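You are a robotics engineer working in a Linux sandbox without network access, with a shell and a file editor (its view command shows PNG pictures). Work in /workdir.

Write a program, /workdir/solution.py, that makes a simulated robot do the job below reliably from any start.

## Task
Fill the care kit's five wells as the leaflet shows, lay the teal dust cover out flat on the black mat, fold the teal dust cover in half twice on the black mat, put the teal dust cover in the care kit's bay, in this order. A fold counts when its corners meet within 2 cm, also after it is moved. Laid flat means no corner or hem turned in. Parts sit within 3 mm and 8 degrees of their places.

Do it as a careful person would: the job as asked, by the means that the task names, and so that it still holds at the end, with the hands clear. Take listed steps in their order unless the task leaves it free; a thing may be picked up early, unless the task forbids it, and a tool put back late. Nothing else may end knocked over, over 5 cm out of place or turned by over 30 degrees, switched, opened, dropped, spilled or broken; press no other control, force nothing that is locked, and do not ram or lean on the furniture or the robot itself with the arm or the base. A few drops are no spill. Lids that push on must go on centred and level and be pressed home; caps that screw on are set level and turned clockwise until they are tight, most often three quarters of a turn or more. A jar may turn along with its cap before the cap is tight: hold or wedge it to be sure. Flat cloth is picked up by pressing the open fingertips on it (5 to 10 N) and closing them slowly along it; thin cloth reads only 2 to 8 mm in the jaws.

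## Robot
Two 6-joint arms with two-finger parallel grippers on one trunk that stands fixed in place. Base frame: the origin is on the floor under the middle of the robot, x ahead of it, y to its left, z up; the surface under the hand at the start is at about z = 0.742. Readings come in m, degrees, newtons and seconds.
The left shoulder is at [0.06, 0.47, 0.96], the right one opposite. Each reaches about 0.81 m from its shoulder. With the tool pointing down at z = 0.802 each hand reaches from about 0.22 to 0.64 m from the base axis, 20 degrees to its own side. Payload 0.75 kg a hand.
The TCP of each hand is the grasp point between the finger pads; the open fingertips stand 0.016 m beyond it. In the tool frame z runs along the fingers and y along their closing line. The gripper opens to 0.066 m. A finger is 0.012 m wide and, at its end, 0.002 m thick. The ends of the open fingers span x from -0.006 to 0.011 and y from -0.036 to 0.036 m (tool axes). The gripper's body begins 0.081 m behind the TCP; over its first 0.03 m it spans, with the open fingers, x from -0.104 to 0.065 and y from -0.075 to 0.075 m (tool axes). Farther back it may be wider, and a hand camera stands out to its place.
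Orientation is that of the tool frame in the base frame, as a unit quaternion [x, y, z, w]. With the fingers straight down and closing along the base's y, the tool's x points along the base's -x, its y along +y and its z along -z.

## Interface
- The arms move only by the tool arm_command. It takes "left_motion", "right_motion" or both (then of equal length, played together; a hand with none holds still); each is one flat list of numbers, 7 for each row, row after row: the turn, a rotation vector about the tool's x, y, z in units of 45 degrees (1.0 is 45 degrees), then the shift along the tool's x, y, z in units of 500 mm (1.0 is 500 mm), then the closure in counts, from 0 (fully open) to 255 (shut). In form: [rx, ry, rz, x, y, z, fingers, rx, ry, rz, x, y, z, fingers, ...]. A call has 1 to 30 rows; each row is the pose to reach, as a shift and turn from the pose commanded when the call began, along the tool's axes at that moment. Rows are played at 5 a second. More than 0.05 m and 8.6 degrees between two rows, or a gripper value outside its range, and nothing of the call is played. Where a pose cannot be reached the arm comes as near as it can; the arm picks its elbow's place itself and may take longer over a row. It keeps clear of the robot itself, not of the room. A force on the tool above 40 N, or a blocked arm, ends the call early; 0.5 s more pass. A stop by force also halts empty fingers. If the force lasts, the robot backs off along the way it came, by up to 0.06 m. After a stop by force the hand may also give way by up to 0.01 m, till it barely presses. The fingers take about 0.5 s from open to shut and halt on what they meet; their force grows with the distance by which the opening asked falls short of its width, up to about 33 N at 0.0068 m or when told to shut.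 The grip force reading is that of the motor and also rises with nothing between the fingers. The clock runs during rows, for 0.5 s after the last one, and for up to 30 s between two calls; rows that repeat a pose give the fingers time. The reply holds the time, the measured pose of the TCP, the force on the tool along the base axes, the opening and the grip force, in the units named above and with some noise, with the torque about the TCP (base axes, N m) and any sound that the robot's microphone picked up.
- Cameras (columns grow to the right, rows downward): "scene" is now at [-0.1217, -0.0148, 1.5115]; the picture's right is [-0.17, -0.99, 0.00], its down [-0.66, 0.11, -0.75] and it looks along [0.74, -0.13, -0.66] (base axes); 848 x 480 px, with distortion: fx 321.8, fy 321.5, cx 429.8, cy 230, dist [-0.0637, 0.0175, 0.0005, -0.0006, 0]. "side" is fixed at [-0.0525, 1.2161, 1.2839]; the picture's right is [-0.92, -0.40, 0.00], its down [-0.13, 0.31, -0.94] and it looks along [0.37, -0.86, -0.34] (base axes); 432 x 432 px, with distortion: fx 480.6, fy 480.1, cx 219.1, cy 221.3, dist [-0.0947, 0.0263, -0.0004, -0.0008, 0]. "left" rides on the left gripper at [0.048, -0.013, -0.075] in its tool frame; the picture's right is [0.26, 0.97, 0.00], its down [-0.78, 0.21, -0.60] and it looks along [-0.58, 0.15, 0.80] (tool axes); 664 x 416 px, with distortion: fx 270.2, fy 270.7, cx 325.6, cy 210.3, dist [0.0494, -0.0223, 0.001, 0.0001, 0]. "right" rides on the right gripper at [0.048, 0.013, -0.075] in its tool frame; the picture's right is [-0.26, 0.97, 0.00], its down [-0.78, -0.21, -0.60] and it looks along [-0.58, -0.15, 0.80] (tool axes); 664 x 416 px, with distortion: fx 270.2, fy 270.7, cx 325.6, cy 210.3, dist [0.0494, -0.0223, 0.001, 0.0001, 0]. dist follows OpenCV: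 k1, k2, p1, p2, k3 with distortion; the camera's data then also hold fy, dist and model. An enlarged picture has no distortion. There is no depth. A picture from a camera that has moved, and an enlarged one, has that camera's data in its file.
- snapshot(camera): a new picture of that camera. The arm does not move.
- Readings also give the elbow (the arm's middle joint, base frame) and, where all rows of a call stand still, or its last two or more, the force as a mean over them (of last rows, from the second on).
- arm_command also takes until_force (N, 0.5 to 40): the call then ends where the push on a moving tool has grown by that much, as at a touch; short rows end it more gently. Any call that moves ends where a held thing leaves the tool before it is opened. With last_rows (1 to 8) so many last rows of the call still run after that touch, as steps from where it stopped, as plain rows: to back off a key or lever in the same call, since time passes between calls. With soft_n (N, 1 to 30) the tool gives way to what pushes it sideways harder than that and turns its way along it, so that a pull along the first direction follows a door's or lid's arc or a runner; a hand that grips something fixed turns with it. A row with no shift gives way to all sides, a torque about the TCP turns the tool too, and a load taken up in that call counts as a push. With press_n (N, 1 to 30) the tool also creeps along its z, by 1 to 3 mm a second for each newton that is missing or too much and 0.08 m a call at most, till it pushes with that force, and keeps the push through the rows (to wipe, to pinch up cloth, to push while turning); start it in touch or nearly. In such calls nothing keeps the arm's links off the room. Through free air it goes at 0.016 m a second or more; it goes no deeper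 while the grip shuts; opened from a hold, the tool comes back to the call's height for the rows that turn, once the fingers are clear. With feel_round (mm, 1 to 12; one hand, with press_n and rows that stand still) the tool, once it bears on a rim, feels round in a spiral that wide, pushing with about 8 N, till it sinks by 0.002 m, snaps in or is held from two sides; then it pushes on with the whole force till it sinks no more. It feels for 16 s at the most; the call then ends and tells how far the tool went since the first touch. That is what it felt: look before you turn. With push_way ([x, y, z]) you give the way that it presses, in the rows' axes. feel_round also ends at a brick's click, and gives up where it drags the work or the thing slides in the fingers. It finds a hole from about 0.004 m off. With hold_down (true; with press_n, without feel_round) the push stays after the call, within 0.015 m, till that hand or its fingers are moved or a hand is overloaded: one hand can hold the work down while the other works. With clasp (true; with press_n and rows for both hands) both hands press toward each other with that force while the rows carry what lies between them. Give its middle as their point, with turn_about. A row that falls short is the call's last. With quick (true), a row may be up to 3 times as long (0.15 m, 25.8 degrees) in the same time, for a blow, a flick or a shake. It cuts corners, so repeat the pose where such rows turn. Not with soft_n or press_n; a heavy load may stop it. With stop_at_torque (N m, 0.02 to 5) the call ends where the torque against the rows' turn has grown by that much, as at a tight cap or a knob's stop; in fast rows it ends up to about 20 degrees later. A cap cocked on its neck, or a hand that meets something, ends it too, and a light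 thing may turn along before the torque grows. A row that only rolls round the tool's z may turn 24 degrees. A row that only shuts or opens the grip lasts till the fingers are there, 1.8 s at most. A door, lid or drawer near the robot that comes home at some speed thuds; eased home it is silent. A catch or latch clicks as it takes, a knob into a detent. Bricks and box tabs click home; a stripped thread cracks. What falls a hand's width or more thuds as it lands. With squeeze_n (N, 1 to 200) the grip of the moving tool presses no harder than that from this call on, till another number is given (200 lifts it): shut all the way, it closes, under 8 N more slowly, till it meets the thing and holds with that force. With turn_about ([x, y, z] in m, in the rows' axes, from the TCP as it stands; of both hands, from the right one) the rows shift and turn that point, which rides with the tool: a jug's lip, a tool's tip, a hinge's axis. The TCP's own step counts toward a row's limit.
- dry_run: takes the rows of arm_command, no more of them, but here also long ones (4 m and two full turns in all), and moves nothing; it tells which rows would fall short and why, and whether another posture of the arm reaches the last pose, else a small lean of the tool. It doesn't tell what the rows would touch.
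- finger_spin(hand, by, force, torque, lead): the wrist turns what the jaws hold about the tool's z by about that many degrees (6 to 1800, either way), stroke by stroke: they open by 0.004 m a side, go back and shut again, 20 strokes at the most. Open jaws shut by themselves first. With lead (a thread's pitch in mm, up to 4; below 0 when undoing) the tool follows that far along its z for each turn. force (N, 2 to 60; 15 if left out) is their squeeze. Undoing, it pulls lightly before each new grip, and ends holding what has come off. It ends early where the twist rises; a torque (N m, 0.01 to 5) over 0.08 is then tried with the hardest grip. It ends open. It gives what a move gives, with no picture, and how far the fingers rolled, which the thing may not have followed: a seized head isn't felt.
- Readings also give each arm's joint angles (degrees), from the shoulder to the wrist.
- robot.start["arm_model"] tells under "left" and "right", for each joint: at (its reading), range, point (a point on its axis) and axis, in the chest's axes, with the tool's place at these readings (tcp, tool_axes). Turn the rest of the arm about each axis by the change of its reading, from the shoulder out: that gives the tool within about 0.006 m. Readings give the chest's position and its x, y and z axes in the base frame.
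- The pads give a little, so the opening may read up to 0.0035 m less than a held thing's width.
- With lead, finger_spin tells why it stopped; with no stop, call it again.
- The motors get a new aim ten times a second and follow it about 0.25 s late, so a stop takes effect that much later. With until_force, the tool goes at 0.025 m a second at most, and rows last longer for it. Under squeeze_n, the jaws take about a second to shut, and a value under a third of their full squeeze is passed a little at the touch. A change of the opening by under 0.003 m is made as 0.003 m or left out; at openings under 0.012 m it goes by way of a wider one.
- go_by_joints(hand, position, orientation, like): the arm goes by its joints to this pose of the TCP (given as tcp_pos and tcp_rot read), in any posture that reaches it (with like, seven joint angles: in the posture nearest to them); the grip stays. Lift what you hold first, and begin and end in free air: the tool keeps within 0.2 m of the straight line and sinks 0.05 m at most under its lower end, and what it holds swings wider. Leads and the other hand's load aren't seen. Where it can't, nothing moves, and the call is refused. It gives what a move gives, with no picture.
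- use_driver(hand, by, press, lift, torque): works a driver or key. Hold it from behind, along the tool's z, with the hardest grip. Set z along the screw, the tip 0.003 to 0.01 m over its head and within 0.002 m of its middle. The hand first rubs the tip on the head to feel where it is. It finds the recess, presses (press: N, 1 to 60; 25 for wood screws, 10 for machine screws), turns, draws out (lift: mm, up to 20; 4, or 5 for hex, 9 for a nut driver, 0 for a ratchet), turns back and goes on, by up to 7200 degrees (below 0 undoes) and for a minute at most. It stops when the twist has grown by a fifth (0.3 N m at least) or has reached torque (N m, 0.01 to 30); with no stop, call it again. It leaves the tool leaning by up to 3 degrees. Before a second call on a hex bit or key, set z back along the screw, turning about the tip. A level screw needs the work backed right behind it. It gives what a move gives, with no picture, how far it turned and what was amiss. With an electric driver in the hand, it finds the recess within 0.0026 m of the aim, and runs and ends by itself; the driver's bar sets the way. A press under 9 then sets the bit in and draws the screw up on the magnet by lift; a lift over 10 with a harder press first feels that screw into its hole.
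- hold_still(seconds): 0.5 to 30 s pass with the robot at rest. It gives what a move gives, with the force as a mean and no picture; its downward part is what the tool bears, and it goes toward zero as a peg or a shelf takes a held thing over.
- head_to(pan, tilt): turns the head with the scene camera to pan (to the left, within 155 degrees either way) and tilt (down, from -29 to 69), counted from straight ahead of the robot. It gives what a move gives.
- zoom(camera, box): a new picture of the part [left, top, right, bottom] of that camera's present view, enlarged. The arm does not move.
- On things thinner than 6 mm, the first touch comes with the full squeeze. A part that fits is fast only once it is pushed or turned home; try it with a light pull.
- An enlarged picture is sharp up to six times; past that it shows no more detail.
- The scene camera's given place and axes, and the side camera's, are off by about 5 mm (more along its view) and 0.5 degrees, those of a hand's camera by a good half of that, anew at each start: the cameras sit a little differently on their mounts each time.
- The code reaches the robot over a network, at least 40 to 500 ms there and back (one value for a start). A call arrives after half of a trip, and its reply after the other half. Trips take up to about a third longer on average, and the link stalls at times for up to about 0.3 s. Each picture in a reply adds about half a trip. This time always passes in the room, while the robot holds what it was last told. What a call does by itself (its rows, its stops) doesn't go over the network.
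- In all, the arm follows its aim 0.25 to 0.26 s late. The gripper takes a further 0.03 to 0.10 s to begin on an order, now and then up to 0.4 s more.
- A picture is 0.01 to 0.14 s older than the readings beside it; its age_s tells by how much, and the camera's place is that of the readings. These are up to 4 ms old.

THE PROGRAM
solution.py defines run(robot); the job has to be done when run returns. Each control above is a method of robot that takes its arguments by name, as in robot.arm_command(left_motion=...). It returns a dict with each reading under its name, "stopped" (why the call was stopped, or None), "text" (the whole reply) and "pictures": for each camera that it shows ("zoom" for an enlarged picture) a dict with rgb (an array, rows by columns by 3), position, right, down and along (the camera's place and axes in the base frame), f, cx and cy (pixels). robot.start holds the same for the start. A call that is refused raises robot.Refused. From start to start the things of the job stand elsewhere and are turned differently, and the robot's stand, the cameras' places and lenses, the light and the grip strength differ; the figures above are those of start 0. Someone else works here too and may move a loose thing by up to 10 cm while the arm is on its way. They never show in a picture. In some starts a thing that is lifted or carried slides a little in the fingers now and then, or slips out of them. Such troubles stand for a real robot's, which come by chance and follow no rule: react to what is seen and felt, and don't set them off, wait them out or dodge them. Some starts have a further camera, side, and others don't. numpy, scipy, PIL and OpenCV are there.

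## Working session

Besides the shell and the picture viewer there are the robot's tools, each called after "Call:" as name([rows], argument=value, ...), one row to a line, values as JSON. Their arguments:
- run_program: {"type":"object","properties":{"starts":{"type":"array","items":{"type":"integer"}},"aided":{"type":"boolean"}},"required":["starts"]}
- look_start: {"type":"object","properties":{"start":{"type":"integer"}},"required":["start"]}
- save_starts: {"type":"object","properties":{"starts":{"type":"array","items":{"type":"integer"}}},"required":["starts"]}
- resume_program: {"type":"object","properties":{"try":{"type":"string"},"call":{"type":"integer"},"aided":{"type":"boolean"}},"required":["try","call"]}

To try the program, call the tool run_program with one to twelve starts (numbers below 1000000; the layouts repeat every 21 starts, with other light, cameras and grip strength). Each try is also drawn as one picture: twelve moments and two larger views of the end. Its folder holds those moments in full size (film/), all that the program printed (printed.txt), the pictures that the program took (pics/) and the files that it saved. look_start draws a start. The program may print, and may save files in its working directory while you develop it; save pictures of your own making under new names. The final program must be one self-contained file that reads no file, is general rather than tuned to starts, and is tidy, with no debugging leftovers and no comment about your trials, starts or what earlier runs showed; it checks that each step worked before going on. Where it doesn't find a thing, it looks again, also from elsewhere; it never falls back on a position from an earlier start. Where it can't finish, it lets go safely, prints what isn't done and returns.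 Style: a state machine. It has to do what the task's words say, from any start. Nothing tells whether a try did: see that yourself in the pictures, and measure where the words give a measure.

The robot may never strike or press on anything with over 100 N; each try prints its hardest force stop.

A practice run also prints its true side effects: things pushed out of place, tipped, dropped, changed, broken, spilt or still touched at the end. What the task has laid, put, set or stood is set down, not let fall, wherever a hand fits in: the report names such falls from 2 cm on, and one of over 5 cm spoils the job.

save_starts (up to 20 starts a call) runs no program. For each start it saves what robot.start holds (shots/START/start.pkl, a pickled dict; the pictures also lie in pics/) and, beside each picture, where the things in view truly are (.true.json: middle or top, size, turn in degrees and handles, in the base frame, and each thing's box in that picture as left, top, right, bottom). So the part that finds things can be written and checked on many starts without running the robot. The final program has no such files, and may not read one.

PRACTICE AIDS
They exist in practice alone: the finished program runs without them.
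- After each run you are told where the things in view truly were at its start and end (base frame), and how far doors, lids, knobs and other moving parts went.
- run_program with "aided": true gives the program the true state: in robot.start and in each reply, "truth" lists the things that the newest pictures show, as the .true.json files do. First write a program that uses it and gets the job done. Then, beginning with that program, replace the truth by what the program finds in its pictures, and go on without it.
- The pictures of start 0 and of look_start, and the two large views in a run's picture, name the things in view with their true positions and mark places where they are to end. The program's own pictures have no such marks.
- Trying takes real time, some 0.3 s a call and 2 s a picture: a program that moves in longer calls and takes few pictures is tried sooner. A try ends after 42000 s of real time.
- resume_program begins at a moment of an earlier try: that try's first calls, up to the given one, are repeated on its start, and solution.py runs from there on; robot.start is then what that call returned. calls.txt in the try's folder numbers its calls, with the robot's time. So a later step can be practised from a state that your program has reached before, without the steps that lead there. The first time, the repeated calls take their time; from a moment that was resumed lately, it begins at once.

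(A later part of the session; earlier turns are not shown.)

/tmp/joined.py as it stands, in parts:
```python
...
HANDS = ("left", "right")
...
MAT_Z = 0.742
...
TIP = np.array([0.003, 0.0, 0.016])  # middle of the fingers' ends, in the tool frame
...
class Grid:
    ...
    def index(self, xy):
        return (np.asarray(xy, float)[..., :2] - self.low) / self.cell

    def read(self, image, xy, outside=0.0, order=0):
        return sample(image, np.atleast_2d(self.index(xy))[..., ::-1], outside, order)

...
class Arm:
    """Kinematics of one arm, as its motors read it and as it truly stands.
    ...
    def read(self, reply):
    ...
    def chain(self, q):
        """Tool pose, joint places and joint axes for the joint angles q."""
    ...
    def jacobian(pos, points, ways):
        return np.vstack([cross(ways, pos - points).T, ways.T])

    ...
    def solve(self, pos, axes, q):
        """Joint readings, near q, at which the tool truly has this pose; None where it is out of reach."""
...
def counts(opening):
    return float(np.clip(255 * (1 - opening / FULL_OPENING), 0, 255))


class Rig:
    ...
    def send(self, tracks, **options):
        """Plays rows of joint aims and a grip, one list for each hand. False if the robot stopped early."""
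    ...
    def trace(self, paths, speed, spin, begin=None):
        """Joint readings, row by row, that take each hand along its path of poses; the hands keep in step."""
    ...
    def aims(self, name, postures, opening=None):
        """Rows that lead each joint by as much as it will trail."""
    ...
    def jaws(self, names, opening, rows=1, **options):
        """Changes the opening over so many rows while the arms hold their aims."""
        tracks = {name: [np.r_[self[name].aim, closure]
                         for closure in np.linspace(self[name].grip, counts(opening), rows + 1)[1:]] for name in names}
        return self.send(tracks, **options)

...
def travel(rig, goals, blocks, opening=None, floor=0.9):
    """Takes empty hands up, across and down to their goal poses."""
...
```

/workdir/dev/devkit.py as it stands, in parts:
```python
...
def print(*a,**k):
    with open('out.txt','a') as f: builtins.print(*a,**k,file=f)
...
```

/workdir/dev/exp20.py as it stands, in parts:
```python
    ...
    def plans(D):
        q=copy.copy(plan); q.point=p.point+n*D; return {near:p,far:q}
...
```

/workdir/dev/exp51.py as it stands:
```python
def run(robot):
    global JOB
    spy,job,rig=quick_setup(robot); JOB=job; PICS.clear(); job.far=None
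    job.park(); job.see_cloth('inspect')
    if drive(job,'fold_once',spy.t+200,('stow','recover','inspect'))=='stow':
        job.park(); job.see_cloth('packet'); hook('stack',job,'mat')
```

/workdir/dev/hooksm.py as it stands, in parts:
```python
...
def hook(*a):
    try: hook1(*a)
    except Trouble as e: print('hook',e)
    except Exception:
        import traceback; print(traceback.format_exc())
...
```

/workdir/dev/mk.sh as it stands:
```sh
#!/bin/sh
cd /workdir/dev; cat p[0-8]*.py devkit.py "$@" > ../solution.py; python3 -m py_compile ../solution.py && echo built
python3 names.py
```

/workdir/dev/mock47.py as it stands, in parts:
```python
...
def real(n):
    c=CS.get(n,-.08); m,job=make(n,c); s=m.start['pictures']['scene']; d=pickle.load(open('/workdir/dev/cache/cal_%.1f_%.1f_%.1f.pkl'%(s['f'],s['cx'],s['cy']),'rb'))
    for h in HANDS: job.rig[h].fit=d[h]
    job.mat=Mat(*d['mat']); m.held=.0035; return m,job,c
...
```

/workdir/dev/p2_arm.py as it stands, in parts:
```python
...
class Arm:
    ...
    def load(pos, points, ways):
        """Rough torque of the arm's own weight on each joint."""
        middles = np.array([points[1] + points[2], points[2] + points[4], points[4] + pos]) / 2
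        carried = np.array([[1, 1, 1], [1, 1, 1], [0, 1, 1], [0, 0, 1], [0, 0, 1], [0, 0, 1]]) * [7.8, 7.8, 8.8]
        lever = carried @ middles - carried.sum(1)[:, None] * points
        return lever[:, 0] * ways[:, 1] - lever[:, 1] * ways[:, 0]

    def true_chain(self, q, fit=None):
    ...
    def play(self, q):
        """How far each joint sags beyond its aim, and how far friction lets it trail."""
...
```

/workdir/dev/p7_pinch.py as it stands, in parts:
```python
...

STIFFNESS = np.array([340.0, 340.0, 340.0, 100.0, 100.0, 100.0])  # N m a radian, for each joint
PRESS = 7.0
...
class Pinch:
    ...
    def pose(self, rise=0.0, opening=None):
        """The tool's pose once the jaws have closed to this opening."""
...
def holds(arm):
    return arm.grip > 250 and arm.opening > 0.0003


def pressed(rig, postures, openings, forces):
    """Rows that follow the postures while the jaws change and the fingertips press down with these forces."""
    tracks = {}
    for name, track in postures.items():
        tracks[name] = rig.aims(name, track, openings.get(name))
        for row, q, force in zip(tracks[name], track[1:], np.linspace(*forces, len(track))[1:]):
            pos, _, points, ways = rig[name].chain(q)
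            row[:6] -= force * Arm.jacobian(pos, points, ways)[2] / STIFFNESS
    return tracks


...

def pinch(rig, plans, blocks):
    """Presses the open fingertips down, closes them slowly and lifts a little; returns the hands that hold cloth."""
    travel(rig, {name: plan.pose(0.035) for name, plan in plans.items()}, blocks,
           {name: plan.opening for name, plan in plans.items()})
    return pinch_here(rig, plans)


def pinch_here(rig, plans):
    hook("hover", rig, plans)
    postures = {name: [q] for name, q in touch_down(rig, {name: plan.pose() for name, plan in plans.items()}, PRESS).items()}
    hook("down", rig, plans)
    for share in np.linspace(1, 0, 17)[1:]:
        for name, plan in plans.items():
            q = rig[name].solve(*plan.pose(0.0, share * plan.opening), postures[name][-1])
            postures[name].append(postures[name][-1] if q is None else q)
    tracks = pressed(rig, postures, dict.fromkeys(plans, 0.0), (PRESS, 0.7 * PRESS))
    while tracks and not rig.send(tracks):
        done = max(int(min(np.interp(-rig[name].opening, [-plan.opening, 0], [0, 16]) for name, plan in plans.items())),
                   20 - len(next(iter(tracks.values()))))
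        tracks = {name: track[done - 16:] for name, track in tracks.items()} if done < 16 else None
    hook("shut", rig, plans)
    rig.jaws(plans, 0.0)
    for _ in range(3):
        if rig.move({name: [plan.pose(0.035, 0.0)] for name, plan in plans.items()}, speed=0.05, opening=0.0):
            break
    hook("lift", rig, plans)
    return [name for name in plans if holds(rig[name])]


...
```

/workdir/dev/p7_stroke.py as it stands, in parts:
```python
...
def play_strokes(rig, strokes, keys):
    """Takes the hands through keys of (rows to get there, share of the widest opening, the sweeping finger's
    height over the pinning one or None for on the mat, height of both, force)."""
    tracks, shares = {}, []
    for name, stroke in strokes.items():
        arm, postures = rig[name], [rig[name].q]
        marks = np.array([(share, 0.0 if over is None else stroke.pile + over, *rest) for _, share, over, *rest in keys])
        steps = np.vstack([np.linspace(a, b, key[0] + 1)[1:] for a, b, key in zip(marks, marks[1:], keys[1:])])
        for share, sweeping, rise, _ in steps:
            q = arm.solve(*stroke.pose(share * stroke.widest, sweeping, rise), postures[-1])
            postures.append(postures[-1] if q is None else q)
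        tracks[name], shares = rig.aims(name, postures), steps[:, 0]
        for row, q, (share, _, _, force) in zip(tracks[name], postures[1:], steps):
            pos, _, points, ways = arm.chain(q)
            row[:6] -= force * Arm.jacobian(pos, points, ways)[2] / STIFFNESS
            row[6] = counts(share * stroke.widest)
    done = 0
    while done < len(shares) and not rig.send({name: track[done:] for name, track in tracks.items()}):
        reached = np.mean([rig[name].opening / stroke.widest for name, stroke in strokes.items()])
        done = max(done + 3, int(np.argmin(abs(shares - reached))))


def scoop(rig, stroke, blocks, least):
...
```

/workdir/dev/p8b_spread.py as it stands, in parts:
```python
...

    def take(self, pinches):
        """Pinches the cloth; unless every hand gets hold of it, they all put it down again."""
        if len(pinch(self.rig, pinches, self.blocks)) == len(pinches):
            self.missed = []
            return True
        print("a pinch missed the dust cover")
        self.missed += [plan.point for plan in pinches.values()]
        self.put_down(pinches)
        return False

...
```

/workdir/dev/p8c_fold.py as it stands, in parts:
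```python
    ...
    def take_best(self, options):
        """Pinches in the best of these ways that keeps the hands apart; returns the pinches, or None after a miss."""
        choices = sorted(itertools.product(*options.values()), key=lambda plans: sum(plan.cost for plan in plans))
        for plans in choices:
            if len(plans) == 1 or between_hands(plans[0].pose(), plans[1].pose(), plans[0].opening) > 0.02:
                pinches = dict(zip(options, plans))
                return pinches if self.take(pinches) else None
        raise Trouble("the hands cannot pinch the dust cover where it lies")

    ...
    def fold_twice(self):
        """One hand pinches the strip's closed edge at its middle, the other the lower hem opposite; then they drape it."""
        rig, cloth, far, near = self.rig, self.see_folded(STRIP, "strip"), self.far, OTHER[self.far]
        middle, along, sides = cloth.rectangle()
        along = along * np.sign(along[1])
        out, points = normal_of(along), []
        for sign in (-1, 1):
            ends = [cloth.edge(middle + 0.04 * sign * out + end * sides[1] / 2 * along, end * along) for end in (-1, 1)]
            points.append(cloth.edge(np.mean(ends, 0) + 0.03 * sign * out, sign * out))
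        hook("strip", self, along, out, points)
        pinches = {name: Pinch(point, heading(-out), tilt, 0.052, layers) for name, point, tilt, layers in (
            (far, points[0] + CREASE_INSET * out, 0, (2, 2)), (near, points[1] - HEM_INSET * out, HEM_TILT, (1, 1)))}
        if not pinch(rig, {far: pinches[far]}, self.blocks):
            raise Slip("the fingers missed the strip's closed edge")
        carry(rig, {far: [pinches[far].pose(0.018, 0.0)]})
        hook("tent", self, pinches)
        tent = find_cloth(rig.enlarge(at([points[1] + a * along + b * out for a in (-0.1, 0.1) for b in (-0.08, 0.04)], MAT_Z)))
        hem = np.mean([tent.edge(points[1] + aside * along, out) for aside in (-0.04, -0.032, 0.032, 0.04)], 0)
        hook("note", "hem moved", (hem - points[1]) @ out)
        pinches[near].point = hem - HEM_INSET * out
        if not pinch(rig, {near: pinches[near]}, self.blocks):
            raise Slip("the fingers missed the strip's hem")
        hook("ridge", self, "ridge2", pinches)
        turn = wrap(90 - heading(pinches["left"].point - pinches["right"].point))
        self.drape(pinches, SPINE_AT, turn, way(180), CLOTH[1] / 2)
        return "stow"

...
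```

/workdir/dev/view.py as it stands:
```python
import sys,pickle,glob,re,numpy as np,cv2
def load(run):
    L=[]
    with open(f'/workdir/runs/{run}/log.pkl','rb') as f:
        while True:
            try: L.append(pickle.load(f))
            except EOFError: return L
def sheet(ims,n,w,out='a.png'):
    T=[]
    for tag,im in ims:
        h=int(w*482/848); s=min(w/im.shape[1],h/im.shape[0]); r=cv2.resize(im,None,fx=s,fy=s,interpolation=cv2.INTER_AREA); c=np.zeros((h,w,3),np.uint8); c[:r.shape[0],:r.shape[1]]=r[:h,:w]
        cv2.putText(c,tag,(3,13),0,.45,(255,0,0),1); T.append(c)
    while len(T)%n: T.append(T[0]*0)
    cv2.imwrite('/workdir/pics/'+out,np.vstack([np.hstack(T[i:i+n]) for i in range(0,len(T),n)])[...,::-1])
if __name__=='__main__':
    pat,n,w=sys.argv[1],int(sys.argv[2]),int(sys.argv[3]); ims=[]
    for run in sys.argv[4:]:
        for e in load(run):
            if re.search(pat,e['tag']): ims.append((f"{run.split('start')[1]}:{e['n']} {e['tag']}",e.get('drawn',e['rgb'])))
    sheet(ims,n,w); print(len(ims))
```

```bash
cd /workdir/dev && python3 - <<'E'
s=open('p7_pinch.py').read()
old=s[s.index("def pinch(rig, plans, blocks):"):s.index("def pinch_here")]
new='''def pinch(rig, plans, blocks, tries=1):
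    """Presses the open fingertips down, closes them slowly and lifts a little; returns the hands that hold cloth."""
    travel(rig, {name: plan.pose(0.035) for name, plan in plans.items()}, blocks,
           {name: plan.opening for name, plan in plans.items()})
    empty = dict(plans)
    for left in reversed(range(tries)):
        pinch_here(rig, empty)
        empty = {name: plan for name, plan in empty.items() if not holds(rig[name])}
        if not empty or not left:
            break
        hook("note", "pinch again", list(empty))
        for name, plan in empty.items():
            plan.opening = min(plan.opening + 0.005, 0.064)
            rig.jaws([name], plan.opening)
    return [name for name in plans if name not in empty]


'''
s=s.replace(old,new)
old=s[s.index("    while tracks and not rig.send(tracks):"):s.index('    hook("shut", rig, plans)')]
new='''    done = 0
    for least in range(1, 16, 2):
        if rig.send({name: track[done:] for name, track in tracks.items()}):
            break
        done = max(least, min(int(np.interp(-rig[name].opening, [-plan.opening, 0], [-1, 15])) for name, plan in plans.items()))
'''
s=s.replace(old,new)
s=s.replace('''    hook("lift", rig, plans)
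    return [name for name in plans if holds(rig[name])]
''','''    hook("lift", rig, plans)
''')
open('p7_pinch.py','w').write(s)
s=open('p8b_spread.py').read()
s=s.replace("def take(self, pinches):","def take(self, pinches, tries=1):").replace("if len(pinch(self.rig, pinches, self.blocks)) == len(pinches):","if len(pinch(self.rig, pinches, self.blocks, tries)) == len(pinches):")
open('p8b_spread.py','w').write(s)
s=open('p8c_fold.py').read()
s=s.replace("return pinches if self.take(pinches) else None","return pinches if self.take(pinches, 3) else None")
s=s.replace("if not pinch(rig, {far: pinches[far]}, self.blocks):","if not pinch(rig, {far: pinches[far]}, self.blocks, 2):")
open('p8c_fold.py','w').write(s)
E
./mk.sh hooksm.py exp51.py
```

```text
built
undefined []
```

Call:
resume_program(try="086_start4", call=61, aided=true)

```text
start 4: the program ran to its end; ended at 341 s after 73 calls; force stops 0; side effects: kit taps on the floor; picture: runs/102_start4/film.png
truly, at the start (base frame, m): small grease tub middle [0.618, 0.352, 0.764], turned -72.0 degrees; oil dropper bottle middle [0.356, 0.219, 0.789], turned 28.0 degrees; spare tap tube middle [0.398, 0.281, 0.784], turned -112.0 degrees; push grease gun middle [0.501, 0.252, 0.789], turned -107.0 degrees; fuse vial middle [0.628, 0.201, 0.768], turned 5.0 degrees; teal dust cover middle [0.516, -0.122, 0.766], its own corners [[0.553, -0.078, 0.743], [0.619, -0.152, 0.745], [0.474, -0.091, 0.777], [0.375, -0.097, 0.743]], 18% lying open; black mat top [0.48, -0.08, 0.742], turned -90.0 degrees; care kit's bay top [0.515, -0.475, 0.744], turned -90.0 degrees
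truly, at the end (base frame, m): small grease tub middle [0.62, 0.398, 0.764], turned -79.0 degrees; oil dropper bottle middle [0.356, 0.434, 0.757], turned -2.0 degrees; push grease gun middle [0.4, 0.461, 0.754], turned 166.0 degrees; fuse vial middle [0.634, 0.243, 0.748], turned -9.0 degrees; teal dust cover middle [0.419, -0.003, 0.751], its own corners [[0.54, 0.071, 0.746], [0.542, 0.003, 0.743], [0.516, 0.051, 0.743], [0.504, 0.103, 0.743]], 30% lying open; black mat top [0.48, -0.08, 0.742], turned -90.0 degrees; care kit's bay top [0.515, -0.475, 0.744], turned -90.0 degrees; care kit case middle [0.482, -0.475, 0.757], turned -90.0 degrees
```

```bash
cd /workdir/dev && cat ../runs/102_start4/out.txt | cut -c1-220; python3 view.py 'tent|H$|2$|packet|stack' 3 660 102_start4
```

```text
resumed from (np.float64(0.0), '/workdir/runs/091_start4/ckpt_65.pkl')
SEE inspect 66 open 0.99 top 0.757 [[0.622, 0.138, 0.753], [0.309, 0.133, 0.743], [0.327, -0.304, 0.745], [0.636, -0.295, 0.743]] sides [0.313 0.437 0.309 0.433] diag [0.531 0.539] area 0.1371
== STATE fold_once 66 t 175
F flat z [1, 11, 3, 1] sides [313, 309, 437, 433]
   [stopped] 69 stopped in row 3 (right hand): the held thing left the tool; the commanded pose is now the measured one
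   pinch again ['left', 'right']
   [stopped] 76 stopped in row 7 (left hand): the held thing left the tool; the commanded pose is now the measured one
F ridge    ridge-wise [220, 219, -218, -217] cross [-121, 151, -120, 147] z [1, 8, 3, 1] [2.4, 1.9]
F half     ridge-wise [220, 218, -218, -213] cross [-79, 117, -71, 117] z [1, 5, 1, 1] [2.4, 1.9]
F hanging  ridge-wise [217, 216, -215, -214] cross [5, 18, -11, 3] z [43, 15, 50, 22] [2.4, 1.9]
F laid     ridge-wise [222, 222, -216, -214] cross [-127, -156, -126, -155] z [4, 2, 6, 7] [2.4, 1.9]
== STATE fold_twice 89 t 239
SEE strip 96 open 0.56 top 0.750 [[0.371, 0.153, 0.744], [0.399, 0.147, 0.746], [0.308, -0.281, 0.748], [0.28, -0.273, 0.749]] sides [0.029 0.438 0.029 0.436] diag [0.439 0.437] area 0.0765
   rect (array([ 0.4079, -0.0835]), array([0.2116, 0.9774]), array([0.1863, 0.4405]))
F strip    out [-39, -11, -41, -12] along [220, 220, -217, -215] z [4, 2, 6, 7] width 175 skew 1 [ 0.487 -0.102]
    downO off [0, 0, -1] w 51.6 bank -0.03 tilt -0.09
   [stopped] 102 stopped in row 15 (right hand): the held thing left the tool; the commanded pose is now the measured one
    shutO off [-2, 1, 0] w 1.9 bank -0.17 tilt 0.16
    liftO off [0, 0, -5] w 1.9 bank -0.35 tilt 0.27
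F tent     out [-47, -18, -45, -16] along [202, 215, -200, -209] [1.9, 40.0]
   hem moved -0.006374999999999978
    downH off [2, 0, 0] w 52.4 bank -0.14 tilt -27.83
   [stopped] 115 stopped in row 14 (left hand): the held thing left the tool; the commanded pose is now the measured one
    shutH off [1, -1, 0] w 2.2 bank -0.18 tilt -27.84
    liftH off [0, 2, -5] w 2.2 bank 0.55 tilt -27.66
F ridge2   ridge-wise [-23, 9, -17, 12] cross [193, 201, -184, -180] z [4, 2, 7, 7] [1.9, 2.2]
F half2    ridge-wise [-42, -12, -5, 25] cross [165, 178, -140, -133] z [5, 3, 7, 7] [1.9, 2.2]
F hanging2 ridge-wise [-89, -26, -37, 14] cross [15, 2, -20, -6] z [40, 27, 52, 60] [1.9, 2.2]
F laid2    ridge-wise [-82, -13, -33, 19] cross [219, 217, 192, 181] z [1, 4, 1, 1] [1.9, 2.2]
== END stow 132 328.8
SEE packet 138 open 0.30 top 0.772 [[0.54, 0.071, 0.746], [0.542, 0.003, 0.743], [0.516, 0.051, 0.743], [0.504, 0.103, 0.743]] sides [0.068 0.055 0.053 0.048] diag [0.031 0.107] area 0.0397
   rect (array([ 0.4326, -0.0062]), array([0.9999, 0.0126]), array([0.2118, 0.223 ]))
F mat      [[16, -54, 1], [15, 14, 4], [-10, -6, 1], [-21, 46, 1]] GAP 107 plan 107 
11
```

```bash
cd /workdir/dev; sed -n 60,140p p2_arm.py; cat > jl.py <<'E'
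from mock47 import *
import glob
def rows(run):
    f=open(f'/workdir/runs/{run}/joints.pkl','rb')
    while True:
        try: yield pickle.load(f)
        except EOFError: return
if __name__=='__main__':
  for run in sys.argv[3:]:
    m,job,c=real(int(run.split('start')[1]))
    for d in rows(run):
        if int(sys.argv[1])<=d['n']<=int(sys.argv[2]):
            s=''
            for h in HANDS:
                a=job.rig[h]; aim,q=d[h][:2]; p,R=a.true_chain(q)[:2]; p2,R2=a.true_chain(aim+a.play(q)[0])[:2]
                s+=' | %s z %.1f aimz %.1f bank %.2f aimbank %.2f Fz %.1f'%(h[0],((p+R@TIP)[2]-MAT_Z)*1e3,((p2+R2@TIP)[2]-MAT_Z)*1e3,np.degrees(np.arcsin(R[2,1])),np.degrees(np.arcsin(R2[2,1])),d[h][2][2])
            print(run[:3],d['n'],int(d['ok']),s)
E
python3 jl.py 67 79 100_start4 101_start4 102_start4
```

```text
    @staticmethod
    def load(pos, points, ways):
        """Rough torque of the arm's own weight on each joint."""
        middles = np.array([points[1] + points[2], points[2] + points[4], points[4] + pos]) / 2
        carried = np.array([[1, 1, 1], [1, 1, 1], [0, 1, 1], [0, 0, 1], [0, 0, 1], [0, 0, 1]]) * [7.8, 7.8, 8.8]
        lever = carried @ middles - carried.sum(1)[:, None] * points
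        return lever[:, 0] * ways[:, 1] - lever[:, 1] * ways[:, 0]

    def true_chain(self, q, fit=None):
        fit = self.fit if fit is None else fit
        pos, _, points, ways = self.chain(q)
        flex = self.load(pos, points, ways) * [0, 0, fit[18], 0, fit[19], 0]
        pos, axes, points, ways = self.chain(q + fit[:6] + flex)
        turn = rot(fit[6:9])
        shift = self.shoulder + fit[9:12] - turn @ self.shoulder
        return turn @ pos + shift, turn @ axes, points @ turn.T + shift, ways @ turn.T

    @property
    def pose(self):
        return self.true_chain(self.q)[:2]

    @property
    def tip(self):
        pos, axes = self.pose
        return pos + axes @ TIP

    def camera_pose(self, q, mount, fit=None):
        """True pose of the hand camera, whose stated place in the tool frame is mount."""
        fit = self.fit if fit is None else fit
        pos, axes = self.true_chain(q, fit)[:2]
        return axes @ rot(fit[12:15]) @ mount[0], pos + axes @ (mount[1] + fit[15:18])

    def solve(self, pos, axes, q):
        """Joint readings, near q, at which the tool truly has this pose; None where it is out of reach."""
        q = np.array(q, float)
        for _ in range(25):
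            now, now_axes, points, ways = self.true_chain(q)
            error = np.r_[pos - now, cv2.Rodrigues(axes @ now_axes.T)[0].ravel()]
            if abs(error).max() < 5e-5:
                free = (q > self.limits[:, 0] + 0.05).all() and (q < self.limits[:, 1] - 0.05).all()
                return q if free and q[2] > ELBOW_STRAIGHT + 0.15 else None
            jac = self.jacobian(now, points, ways)
            step = np.linalg.solve(jac.T @ jac + 1e-6 * np.eye(6), jac.T @ error)
            q += step * min(1.0, 0.4 / abs(step).max())
        return None

    def stretch(self, pos, axes):
        """Distance from the shoulder to the wrist, with a surcharge for a low wrist; beyond 0.59 it is out of reach."""
        wrist = pos - WRIST_BACK * axes[:, 2] - self.shoulder - self.fit[9:12]
        return length(wrist) + 0.27 * max(-wrist[2], 0.0)

    def bearing(self, pos):
        return heading(np.asarray(pos)[:2] - self.shoulder[:2])

    def guess(self, pos, axes):
        """Joint angles near the pose, with the elbow up and the forearm not rolled."""
        side, wrist = SIDE[self.name], pos - WRIST_BACK * axes[:, 2] - self.shoulder
        bearing = heading(wrist)
        half = math.acos(min(length(wrist) / 0.606, 0.99))
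        rise = math.atan2(wrist[2], length(wrist[:2]))
        lift, bend = math.pi / 2 - rise - half - ELBOW_STRAIGHT, 2 * half + ELBOW_STRAIGHT
        tilt = math.atan2(axes[:2, 2] @ way(bearing), -axes[2, 2])
        roll = wrap(heading(axes[:2, 1]) - 90 - bearing)
        return np.array([-side * math.radians(bearing), lift, bend, 0.0, math.pi - lift - bend - tilt,
                         side * math.radians(roll)])

    def posture(self, pos, axes):
        """Joint readings for the pose, or None."""
        if not 0.2 < self.stretch(pos, axes) < 0.6:
            return None
        return self.solve(pos, axes, self.guess(pos, axes))

    def play(self, q):
        """How far each joint sags beyond its aim, and how far friction lets it trail."""
        pos, _, points, ways = self.chain(q)
        load = self.load(pos, points, ways)
        sag = np.array([0, 0.18 * load[1], 0.1 * load[2], 0, 0, 0])
        trail = np.array([0.16, 0.35 + 0.1 * abs(load[1]), 0.45, 0.22, 0.25, 0.25])
        return np.radians(sag), np.radians(trail)


100 67 1  | l z 36.2 aimz 22.0 bank -0.09 aimbank -1.06 Fz 5.0 | r z 34.9 aimz 25.1 bank 0.12 aimbank 1.20 Fz 4.5
100 68 1  | l z 0.2 aimz -17.8 bank 0.08 aimbank -1.34 Fz 9.9 | r z 1.3 aimz -15.3 bank -0.07 aimbank 2.00 Fz 12.9
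100 69 0  | l z 0.4 aimz 0.4 bank -0.15 aimbank -0.15 Fz 0.4 | r z 1.4 aimz 1.4 bank 0.13 aimbank 0.13 Fz 1.4
100 70 0  | l z 0.5 aimz 0.5 bank -0.14 aimbank -0.14 Fz -0.1 | r z 1.4 aimz 1.4 bank -0.04 aimbank -0.04 Fz 0.6
100 71 1  | l z 1.6 aimz -4.4 bank -0.18 aimbank -0.50 Fz 3.6 | r z 1.8 aimz -2.9 bank -0.12 aimbank 0.54 Fz 1.7
100 72 1  | l z 1.6 aimz -4.4 bank -0.16 aimbank -0.50 Fz 2.7 | r z 1.8 aimz -2.9 bank -0.08 aimbank 0.54 Fz 2.4
100 73 1  | l z 32.0 aimz 50.2 bank -0.42 aimbank 1.06 Fz -8.8 | r z 34.5 aimz 47.0 bank -0.15 aimbank -1.19 Fz -7.4
100 75 1  | l z 98.0 aimz 115.2 bank -0.03 aimbank 1.13 Fz -7.4 | r z 98.1 aimz 112.1 bank 0.03 aimbank -1.21 Fz -9.4
100 77 1  | l z 172.6 aimz 180.6 bank -0.21 aimbank 0.53 Fz -0.5 | r z 173.1 aimz 177.5 bank 0.21 aimbank -0.12 Fz 0.8
101 67 1  | l z 35.7 aimz 22.0 bank -0.12 aimbank -1.06 Fz 5.0 | r z 35.4 aimz 25.1 bank -0.10 aimbank 1.20 Fz 4.6
101 68 1  | l z 0.3 aimz -16.5 bank -0.07 aimbank -1.08 Fz 8.8 | r z 1.4 aimz -15.3 bank -0.03 aimbank 2.00 Fz 12.2
101 69 0  | l z 0.3 aimz 0.3 bank -0.07 aimbank -0.07 Fz 0.7 | r z 1.6 aimz 1.6 bank 0.11 aimbank 0.11 Fz 1.4
101 70 1  | l z 0.3 aimz -4.4 bank -0.08 aimbank -0.50 Fz 4.8 | r z 1.6 aimz -2.9 bank 0.03 aimbank 0.54 Fz 2.4
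101 71 1  | l z 0.4 aimz -4.4 bank -0.07 aimbank -0.50 Fz 5.4 | r z 1.6 aimz -2.9 bank 0.03 aimbank 0.54 Fz 2.6
101 72 1  | l z 33.1 aimz 50.2 bank -0.13 aimbank 1.12 Fz -7.7 | r z 32.7 aimz 47.1 bank 0.22 aimbank -1.28 Fz -8.8
101 73 1  | l z 9.2 aimz -2.0 bank -0.38 aimbank -1.19 Fz 5.4 | r z 33.9 aimz 47.1 bank 0.25 aimbank -1.28 Fz -8.2
101 74 1  | l z 9.3 aimz 22.5 bank -0.46 aimbank 0.40 Fz -7.6 | r z 34.7 aimz 44.8 bank 0.21 aimbank -0.72 Fz -6.9
101 75 1  | l z 65.8 aimz 84.3 bank -0.79 aimbank 0.67 Fz -8.8 | r z 93.4 aimz 106.0 bank 0.47 aimbank -0.94 Fz -8.0
102 67 1  | l z 35.8 aimz 22.0 bank -0.13 aimbank -1.06 Fz 4.9 | r z 35.0 aimz 25.1 bank -0.10 aimbank 1.20 Fz 4.5
102 68 1  | l z 0.4 aimz -18.1 bank 0.05 aimbank -1.45 Fz 8.4 | r z 1.4 aimz -15.3 bank -0.00 aimbank 2.03 Fz 11.9
102 69 0  | l z 0.5 aimz 0.5 bank -0.27 aimbank -0.27 Fz 0.2 | r z 1.7 aimz 1.7 bank 0.05 aimbank 0.05 Fz 1.1
102 70 1  | l z 0.4 aimz -4.4 bank -0.10 aimbank -0.50 Fz 2.7 | r z 1.6 aimz -2.9 bank 0.01 aimbank 0.54 Fz 2.9
102 71 1  | l z 0.2 aimz -4.4 bank -0.10 aimbank -0.50 Fz 2.9 | r z 1.6 aimz -2.9 bank 0.01 aimbank 0.54 Fz 2.7
102 72 1  | l z 34.6 aimz 50.2 bank -0.14 aimbank 1.05 Fz -6.7 | r z 32.9 aimz 47.0 bank 0.37 aimbank -1.26 Fz -8.8
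102 73 1  | l z 36.6 aimz 50.2 bank -0.03 aimbank 1.05 Fz -6.8 | r z 33.8 aimz 47.0 bank 0.27 aimbank -1.26 Fz -8.8
102 74 1  | l z 37.3 aimz 50.2 bank 0.03 aimbank 1.05 Fz -6.3 | r z 35.9 aimz 47.0 bank -0.29 aimbank -1.26 Fz -5.9
102 75 1  | l z -0.1 aimz -20.5 bank -0.25 aimbank -1.84 Fz 14.2 | r z 1.4 aimz -15.2 bank 0.13 aimbank 2.03 Fz 16.5
102 76 0  | l z 0.8 aimz 0.8 bank -0.28 aimbank -0.28 Fz -1.0 | r z 1.8 aimz 1.8 bank 0.06 aimbank 0.06 Fz 0.0
102 77 1  | l z 0.2 aimz -4.3 bank -0.03 aimbank -0.50 Fz 4.4 | r z 1.8 aimz -2.9 bank 0.07 aimbank 0.54 Fz 3.5
102 78 1  | l z 0.3 aimz -4.3 bank -0.03 aimbank -0.50 Fz 2.5 | r z 1.7 aimz -2.9 bank 0.06 aimbank 0.54 Fz 3.3
102 79 1  | l z 31.6 aimz 50.2 bank -0.19 aimbank 1.13 Fz -8.2 | r z 31.7 aimz 47.1 bank 0.36 aimbank -1.23 Fz -8.6
```

```bash
cd /workdir/dev; python3 - <<'E'
s=open('p7_pinch.py').read()
a=s.index("def pressed("); b=s.index("def pinch(rig")
s=s[:a]+'''def pressing(arm, q, force, opening):
    """The row that holds the fingertips at this posture and presses them down; it leads the joints past their friction."""
    pos, _, points, ways = arm.chain(q)
    levers, (sag, trail) = Arm.jacobian(pos, points, ways)[2], arm.play(q)
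    return np.r_[q - sag - force * levers / STIFFNESS - trail * np.clip(levers / 0.15, -1, 1) * np.clip(force, 0, 1), counts(opening)]


'''+s[b:]
a=s.index("def pinch_here("); b=s.index("    done = 0\n    for least")
s=s[:a]+'''def pinch_here(rig, plans):
    hook("hover", rig, plans)
    postures = rig.trace({name: [plan.pose()] for name, plan in plans.items()}, 0.035, 36)
    rig.send({name: rig.aims(name, postures[name]) + [pressing(rig[name], postures[name][-1], PRESS, plan.opening)]
              for name, plan in plans.items()})
    hook("down", rig, plans)
    tracks = {name: [] for name in plans}
    for name, plan in plans.items():
        q = postures[name][-1]
        for share in np.linspace(1, 0, 17)[1:]:
            solved = rig[name].solve(*plan.pose(0.0, share * plan.opening), q)
            q = q if solved is None else solved
            tracks[name].append(pressing(rig[name], q, PRESS * (0.4 + 0.5 * share), share * plan.opening))
'''+s[b:]
open('p7_pinch.py','w').write(s)
s=open('p7_stroke.py').read()
print(s.count('STIFFNESS'))
E
./mk.sh hooksm.py exp51.py
```

```text
1
built
undefined []
```

Call:
resume_program(try="086_start4", call=61, aided=true)

```text
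start 4: the program ran to its end; ended at 313 s after 60 calls; force stops 0; side effects: kit taps on the floor; picture: runs/103_start4/film.png
truly, at the start (base frame, m): small grease tub middle [0.618, 0.352, 0.764], turned -72.0 degrees; oil dropper bottle middle [0.356, 0.219, 0.789], turned 28.0 degrees; spare tap tube middle [0.398, 0.281, 0.784], turned -112.0 degrees; push grease gun middle [0.501, 0.252, 0.789], turned -107.0 degrees; fuse vial middle [0.628, 0.201, 0.768], turned 5.0 degrees; teal dust cover middle [0.516, -0.122, 0.766], its own corners [[0.553, -0.078, 0.743], [0.619, -0.152, 0.745], [0.474, -0.091, 0.777], [0.375, -0.097, 0.743]], 18% lying open; black mat top [0.48, -0.08, 0.742], turned -90.0 degrees; care kit's bay top [0.515, -0.475, 0.744], turned -90.0 degrees
truly, at the end (base frame, m): small grease tub middle [0.62, 0.398, 0.764], turned -79.0 degrees; oil dropper bottle middle [0.356, 0.434, 0.757], turned -2.0 degrees; push grease gun middle [0.4, 0.461, 0.754], turned 166.0 degrees; fuse vial middle [0.634, 0.243, 0.748], turned -9.0 degrees; teal dust cover middle [0.432, -0.035, 0.754], its own corners [[0.577, -0.084, 0.743], [0.498, 0.089, 0.743], [0.525, 0.056, 0.743], [0.552, -0.027, 0.743]], 33% lying open; black mat top [0.48, -0.08, 0.742], turned -90.0 degrees; care kit's bay top [0.515, -0.475, 0.744], turned -90.0 degrees; care kit case middle [0.482, -0.475, 0.757], turned -90.0 degrees
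```

```bash
cd /workdir/dev && cat ../runs/103_start4/out.txt | cut -c1-220; python3 jl.py 67 72 103_start4; python3 view.py 'tent|H$|2$|packet|stack' 3 660 103_start4
```

```text
resumed from (np.float64(0.0), '/workdir/runs/091_start4/ckpt_65.pkl')
SEE inspect 66 open 0.99 top 0.757 [[0.622, 0.138, 0.753], [0.309, 0.133, 0.743], [0.327, -0.304, 0.745], [0.636, -0.295, 0.743]] sides [0.313 0.437 0.309 0.433] diag [0.531 0.539] area 0.1371
== STATE fold_once 66 t 175
F flat z [1, 11, 3, 1] sides [313, 309, 437, 433]
   [stopped] 69 stopped in row 2 (right hand): the held thing left the tool; the commanded pose is now the measured one
F ridge    ridge-wise [221, 220, -217, -215] cross [-137, 133, -136, 136] z [1, 10, 4, 1] [1.9, 1.9]
F half     ridge-wise [222, 218, -216, -214] cross [-96, 93, -95, 97] z [1, 3, 2, 1] [1.9, 1.9]
F hanging  ridge-wise [220, 217, -213, -213] cross [5, 18, -17, -6] z [30, 33, 29, 32] [1.9, 1.9]
F laid     ridge-wise [222, 222, -214, -214] cross [-141, -139, -142, -139] z [3, 2, 9, 3] [1.9, 1.9]
== STATE fold_twice 82 t 218
SEE strip 89 open 0.51 top 0.753 [[0.386, 0.15, 0.744], [0.384, 0.151, 0.745], [0.292, -0.275, 0.751], [0.295, -0.276, 0.745]] sides [0.002 0.436 0.007 0.436] diag [0.435 0.436] area 0.0698
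   rect (array([ 0.4164, -0.0844]), array([0.2115, 0.9774]), array([0.1709, 0.4408]))
F strip    out [-7, -9, -7, -10] along [221, 220, -215, -215] z [3, 2, 9, 3] width 158 skew 0 [ 0.487 -0.101]
    downO off [-1, 0, -2] w 51.8 bank 0.03 tilt 0.03
    shutO off [-1, -1, -1] w 8.6 bank -0.07 tilt 0.06
    liftO off [0, 0, 0] w 1.9 bank -0.10 tilt -0.01
F tent     out [-19, -20, -16, -18] along [202, 210, -199, -209] [1.9, 40.2]
   hem moved -0.011999999999999896
    downH off [-1, -1, 0] w 52.1 bank -0.35 tilt -28.06
    shutH off [-4, 0, -1] w 6.5 bank 0.21 tilt -27.89
    liftH off [1, 0, 0] w 1.9 bank -0.14 tilt -27.95
F ridge2   ridge-wise [21, 2, 8, 0] cross [174, 210, -194, -208] z [1, 3, 7, 7] [1.9, 1.9]
F half2    ridge-wise [12, -16, -6, -13] cross [139, 184, -166, -180] z [1, 3, 7, 7] [1.9, 1.9]
F hanging2 ridge-wise [16, -148, -17, -79] cross [-6, -17, -9, -14] z [75, 1, 38, 1] [1.9, 1.9]
F laid2    ridge-wise [18, -156, -15, -99] cross [176, 253, 203, 229] z [1, 1, 1, 1] [1.9, 1.9]
== END stow 123 305.3
SEE packet 125 open 0.33 top 0.783 [[0.577, -0.084, 0.743], [0.498, 0.089, 0.743], [0.525, 0.056, 0.743], [0.552, -0.027, 0.743]] sides [0.19  0.043 0.087 0.062] diag [0.149 0.128] area 0.0429
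   rect (array([ 0.4394, -0.0279]), array([0.9946, 0.1036]), array([0.2151, 0.2615]))
F mat      [[-40, 81, 1], [39, -93, 1], [-13, 48, 1], [14, -36, 1]] GAP 190 plan 190 
103 67 1  | l z 34.2 aimz 22.0 bank -0.06 aimbank -1.06 Fz 4.7 | r z 33.1 aimz 25.1 bank -0.02 aimbank 1.20 Fz 4.0
103 68 1  | l z 0.3 aimz -20.4 bank -0.08 aimbank -1.96 Fz 8.2 | r z 1.4 aimz -15.3 bank 0.03 aimbank 2.22 Fz 12.6
103 69 0  | l z 0.5 aimz 0.5 bank -0.17 aimbank -0.17 Fz 0.0 | r z 1.6 aimz 1.6 bank 0.06 aimbank 0.06 Fz 2.0
103 70 1  | l z -0.1 aimz -16.0 bank -0.12 aimbank -1.54 Fz 10.3 | r z 1.3 aimz -12.0 bank -0.22 aimbank 1.75 Fz 13.1
103 71 1  | l z -0.1 aimz -16.0 bank -0.19 aimbank -1.54 Fz 10.9 | r z 1.3 aimz -12.0 bank -0.23 aimbank 1.75 Fz 13.1
103 72 1  | l z 31.9 aimz 50.2 bank -0.52 aimbank 1.05 Fz -8.0 | r z 32.2 aimz 47.0 bank 0.49 aimbank -1.19 Fz -8.3
11
```

View /workdir/pics/a.png

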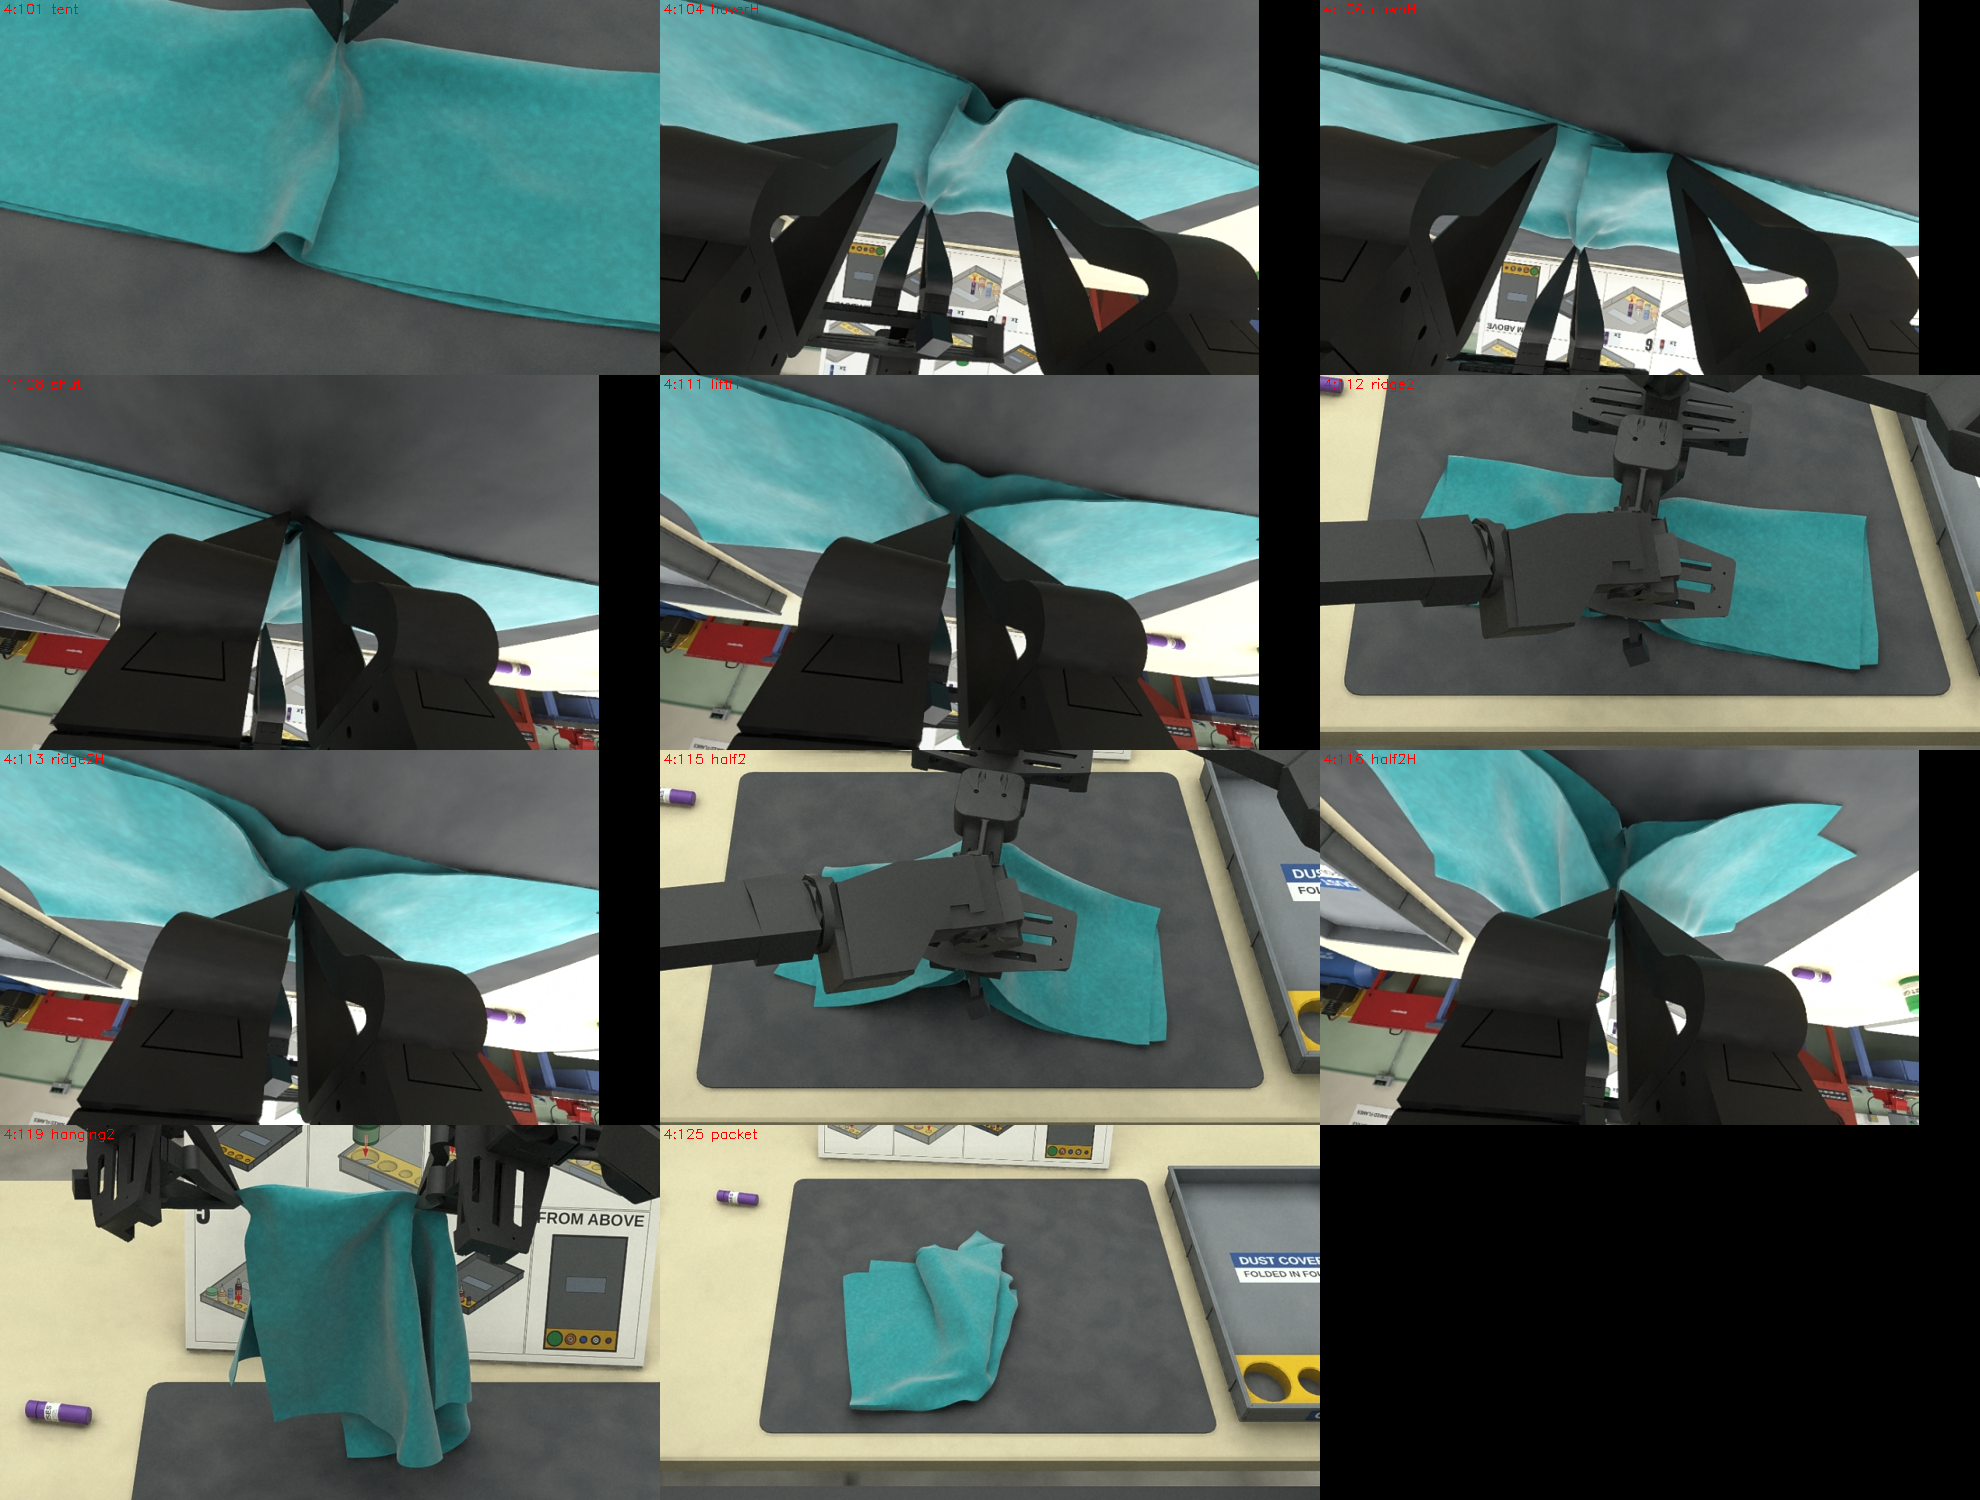

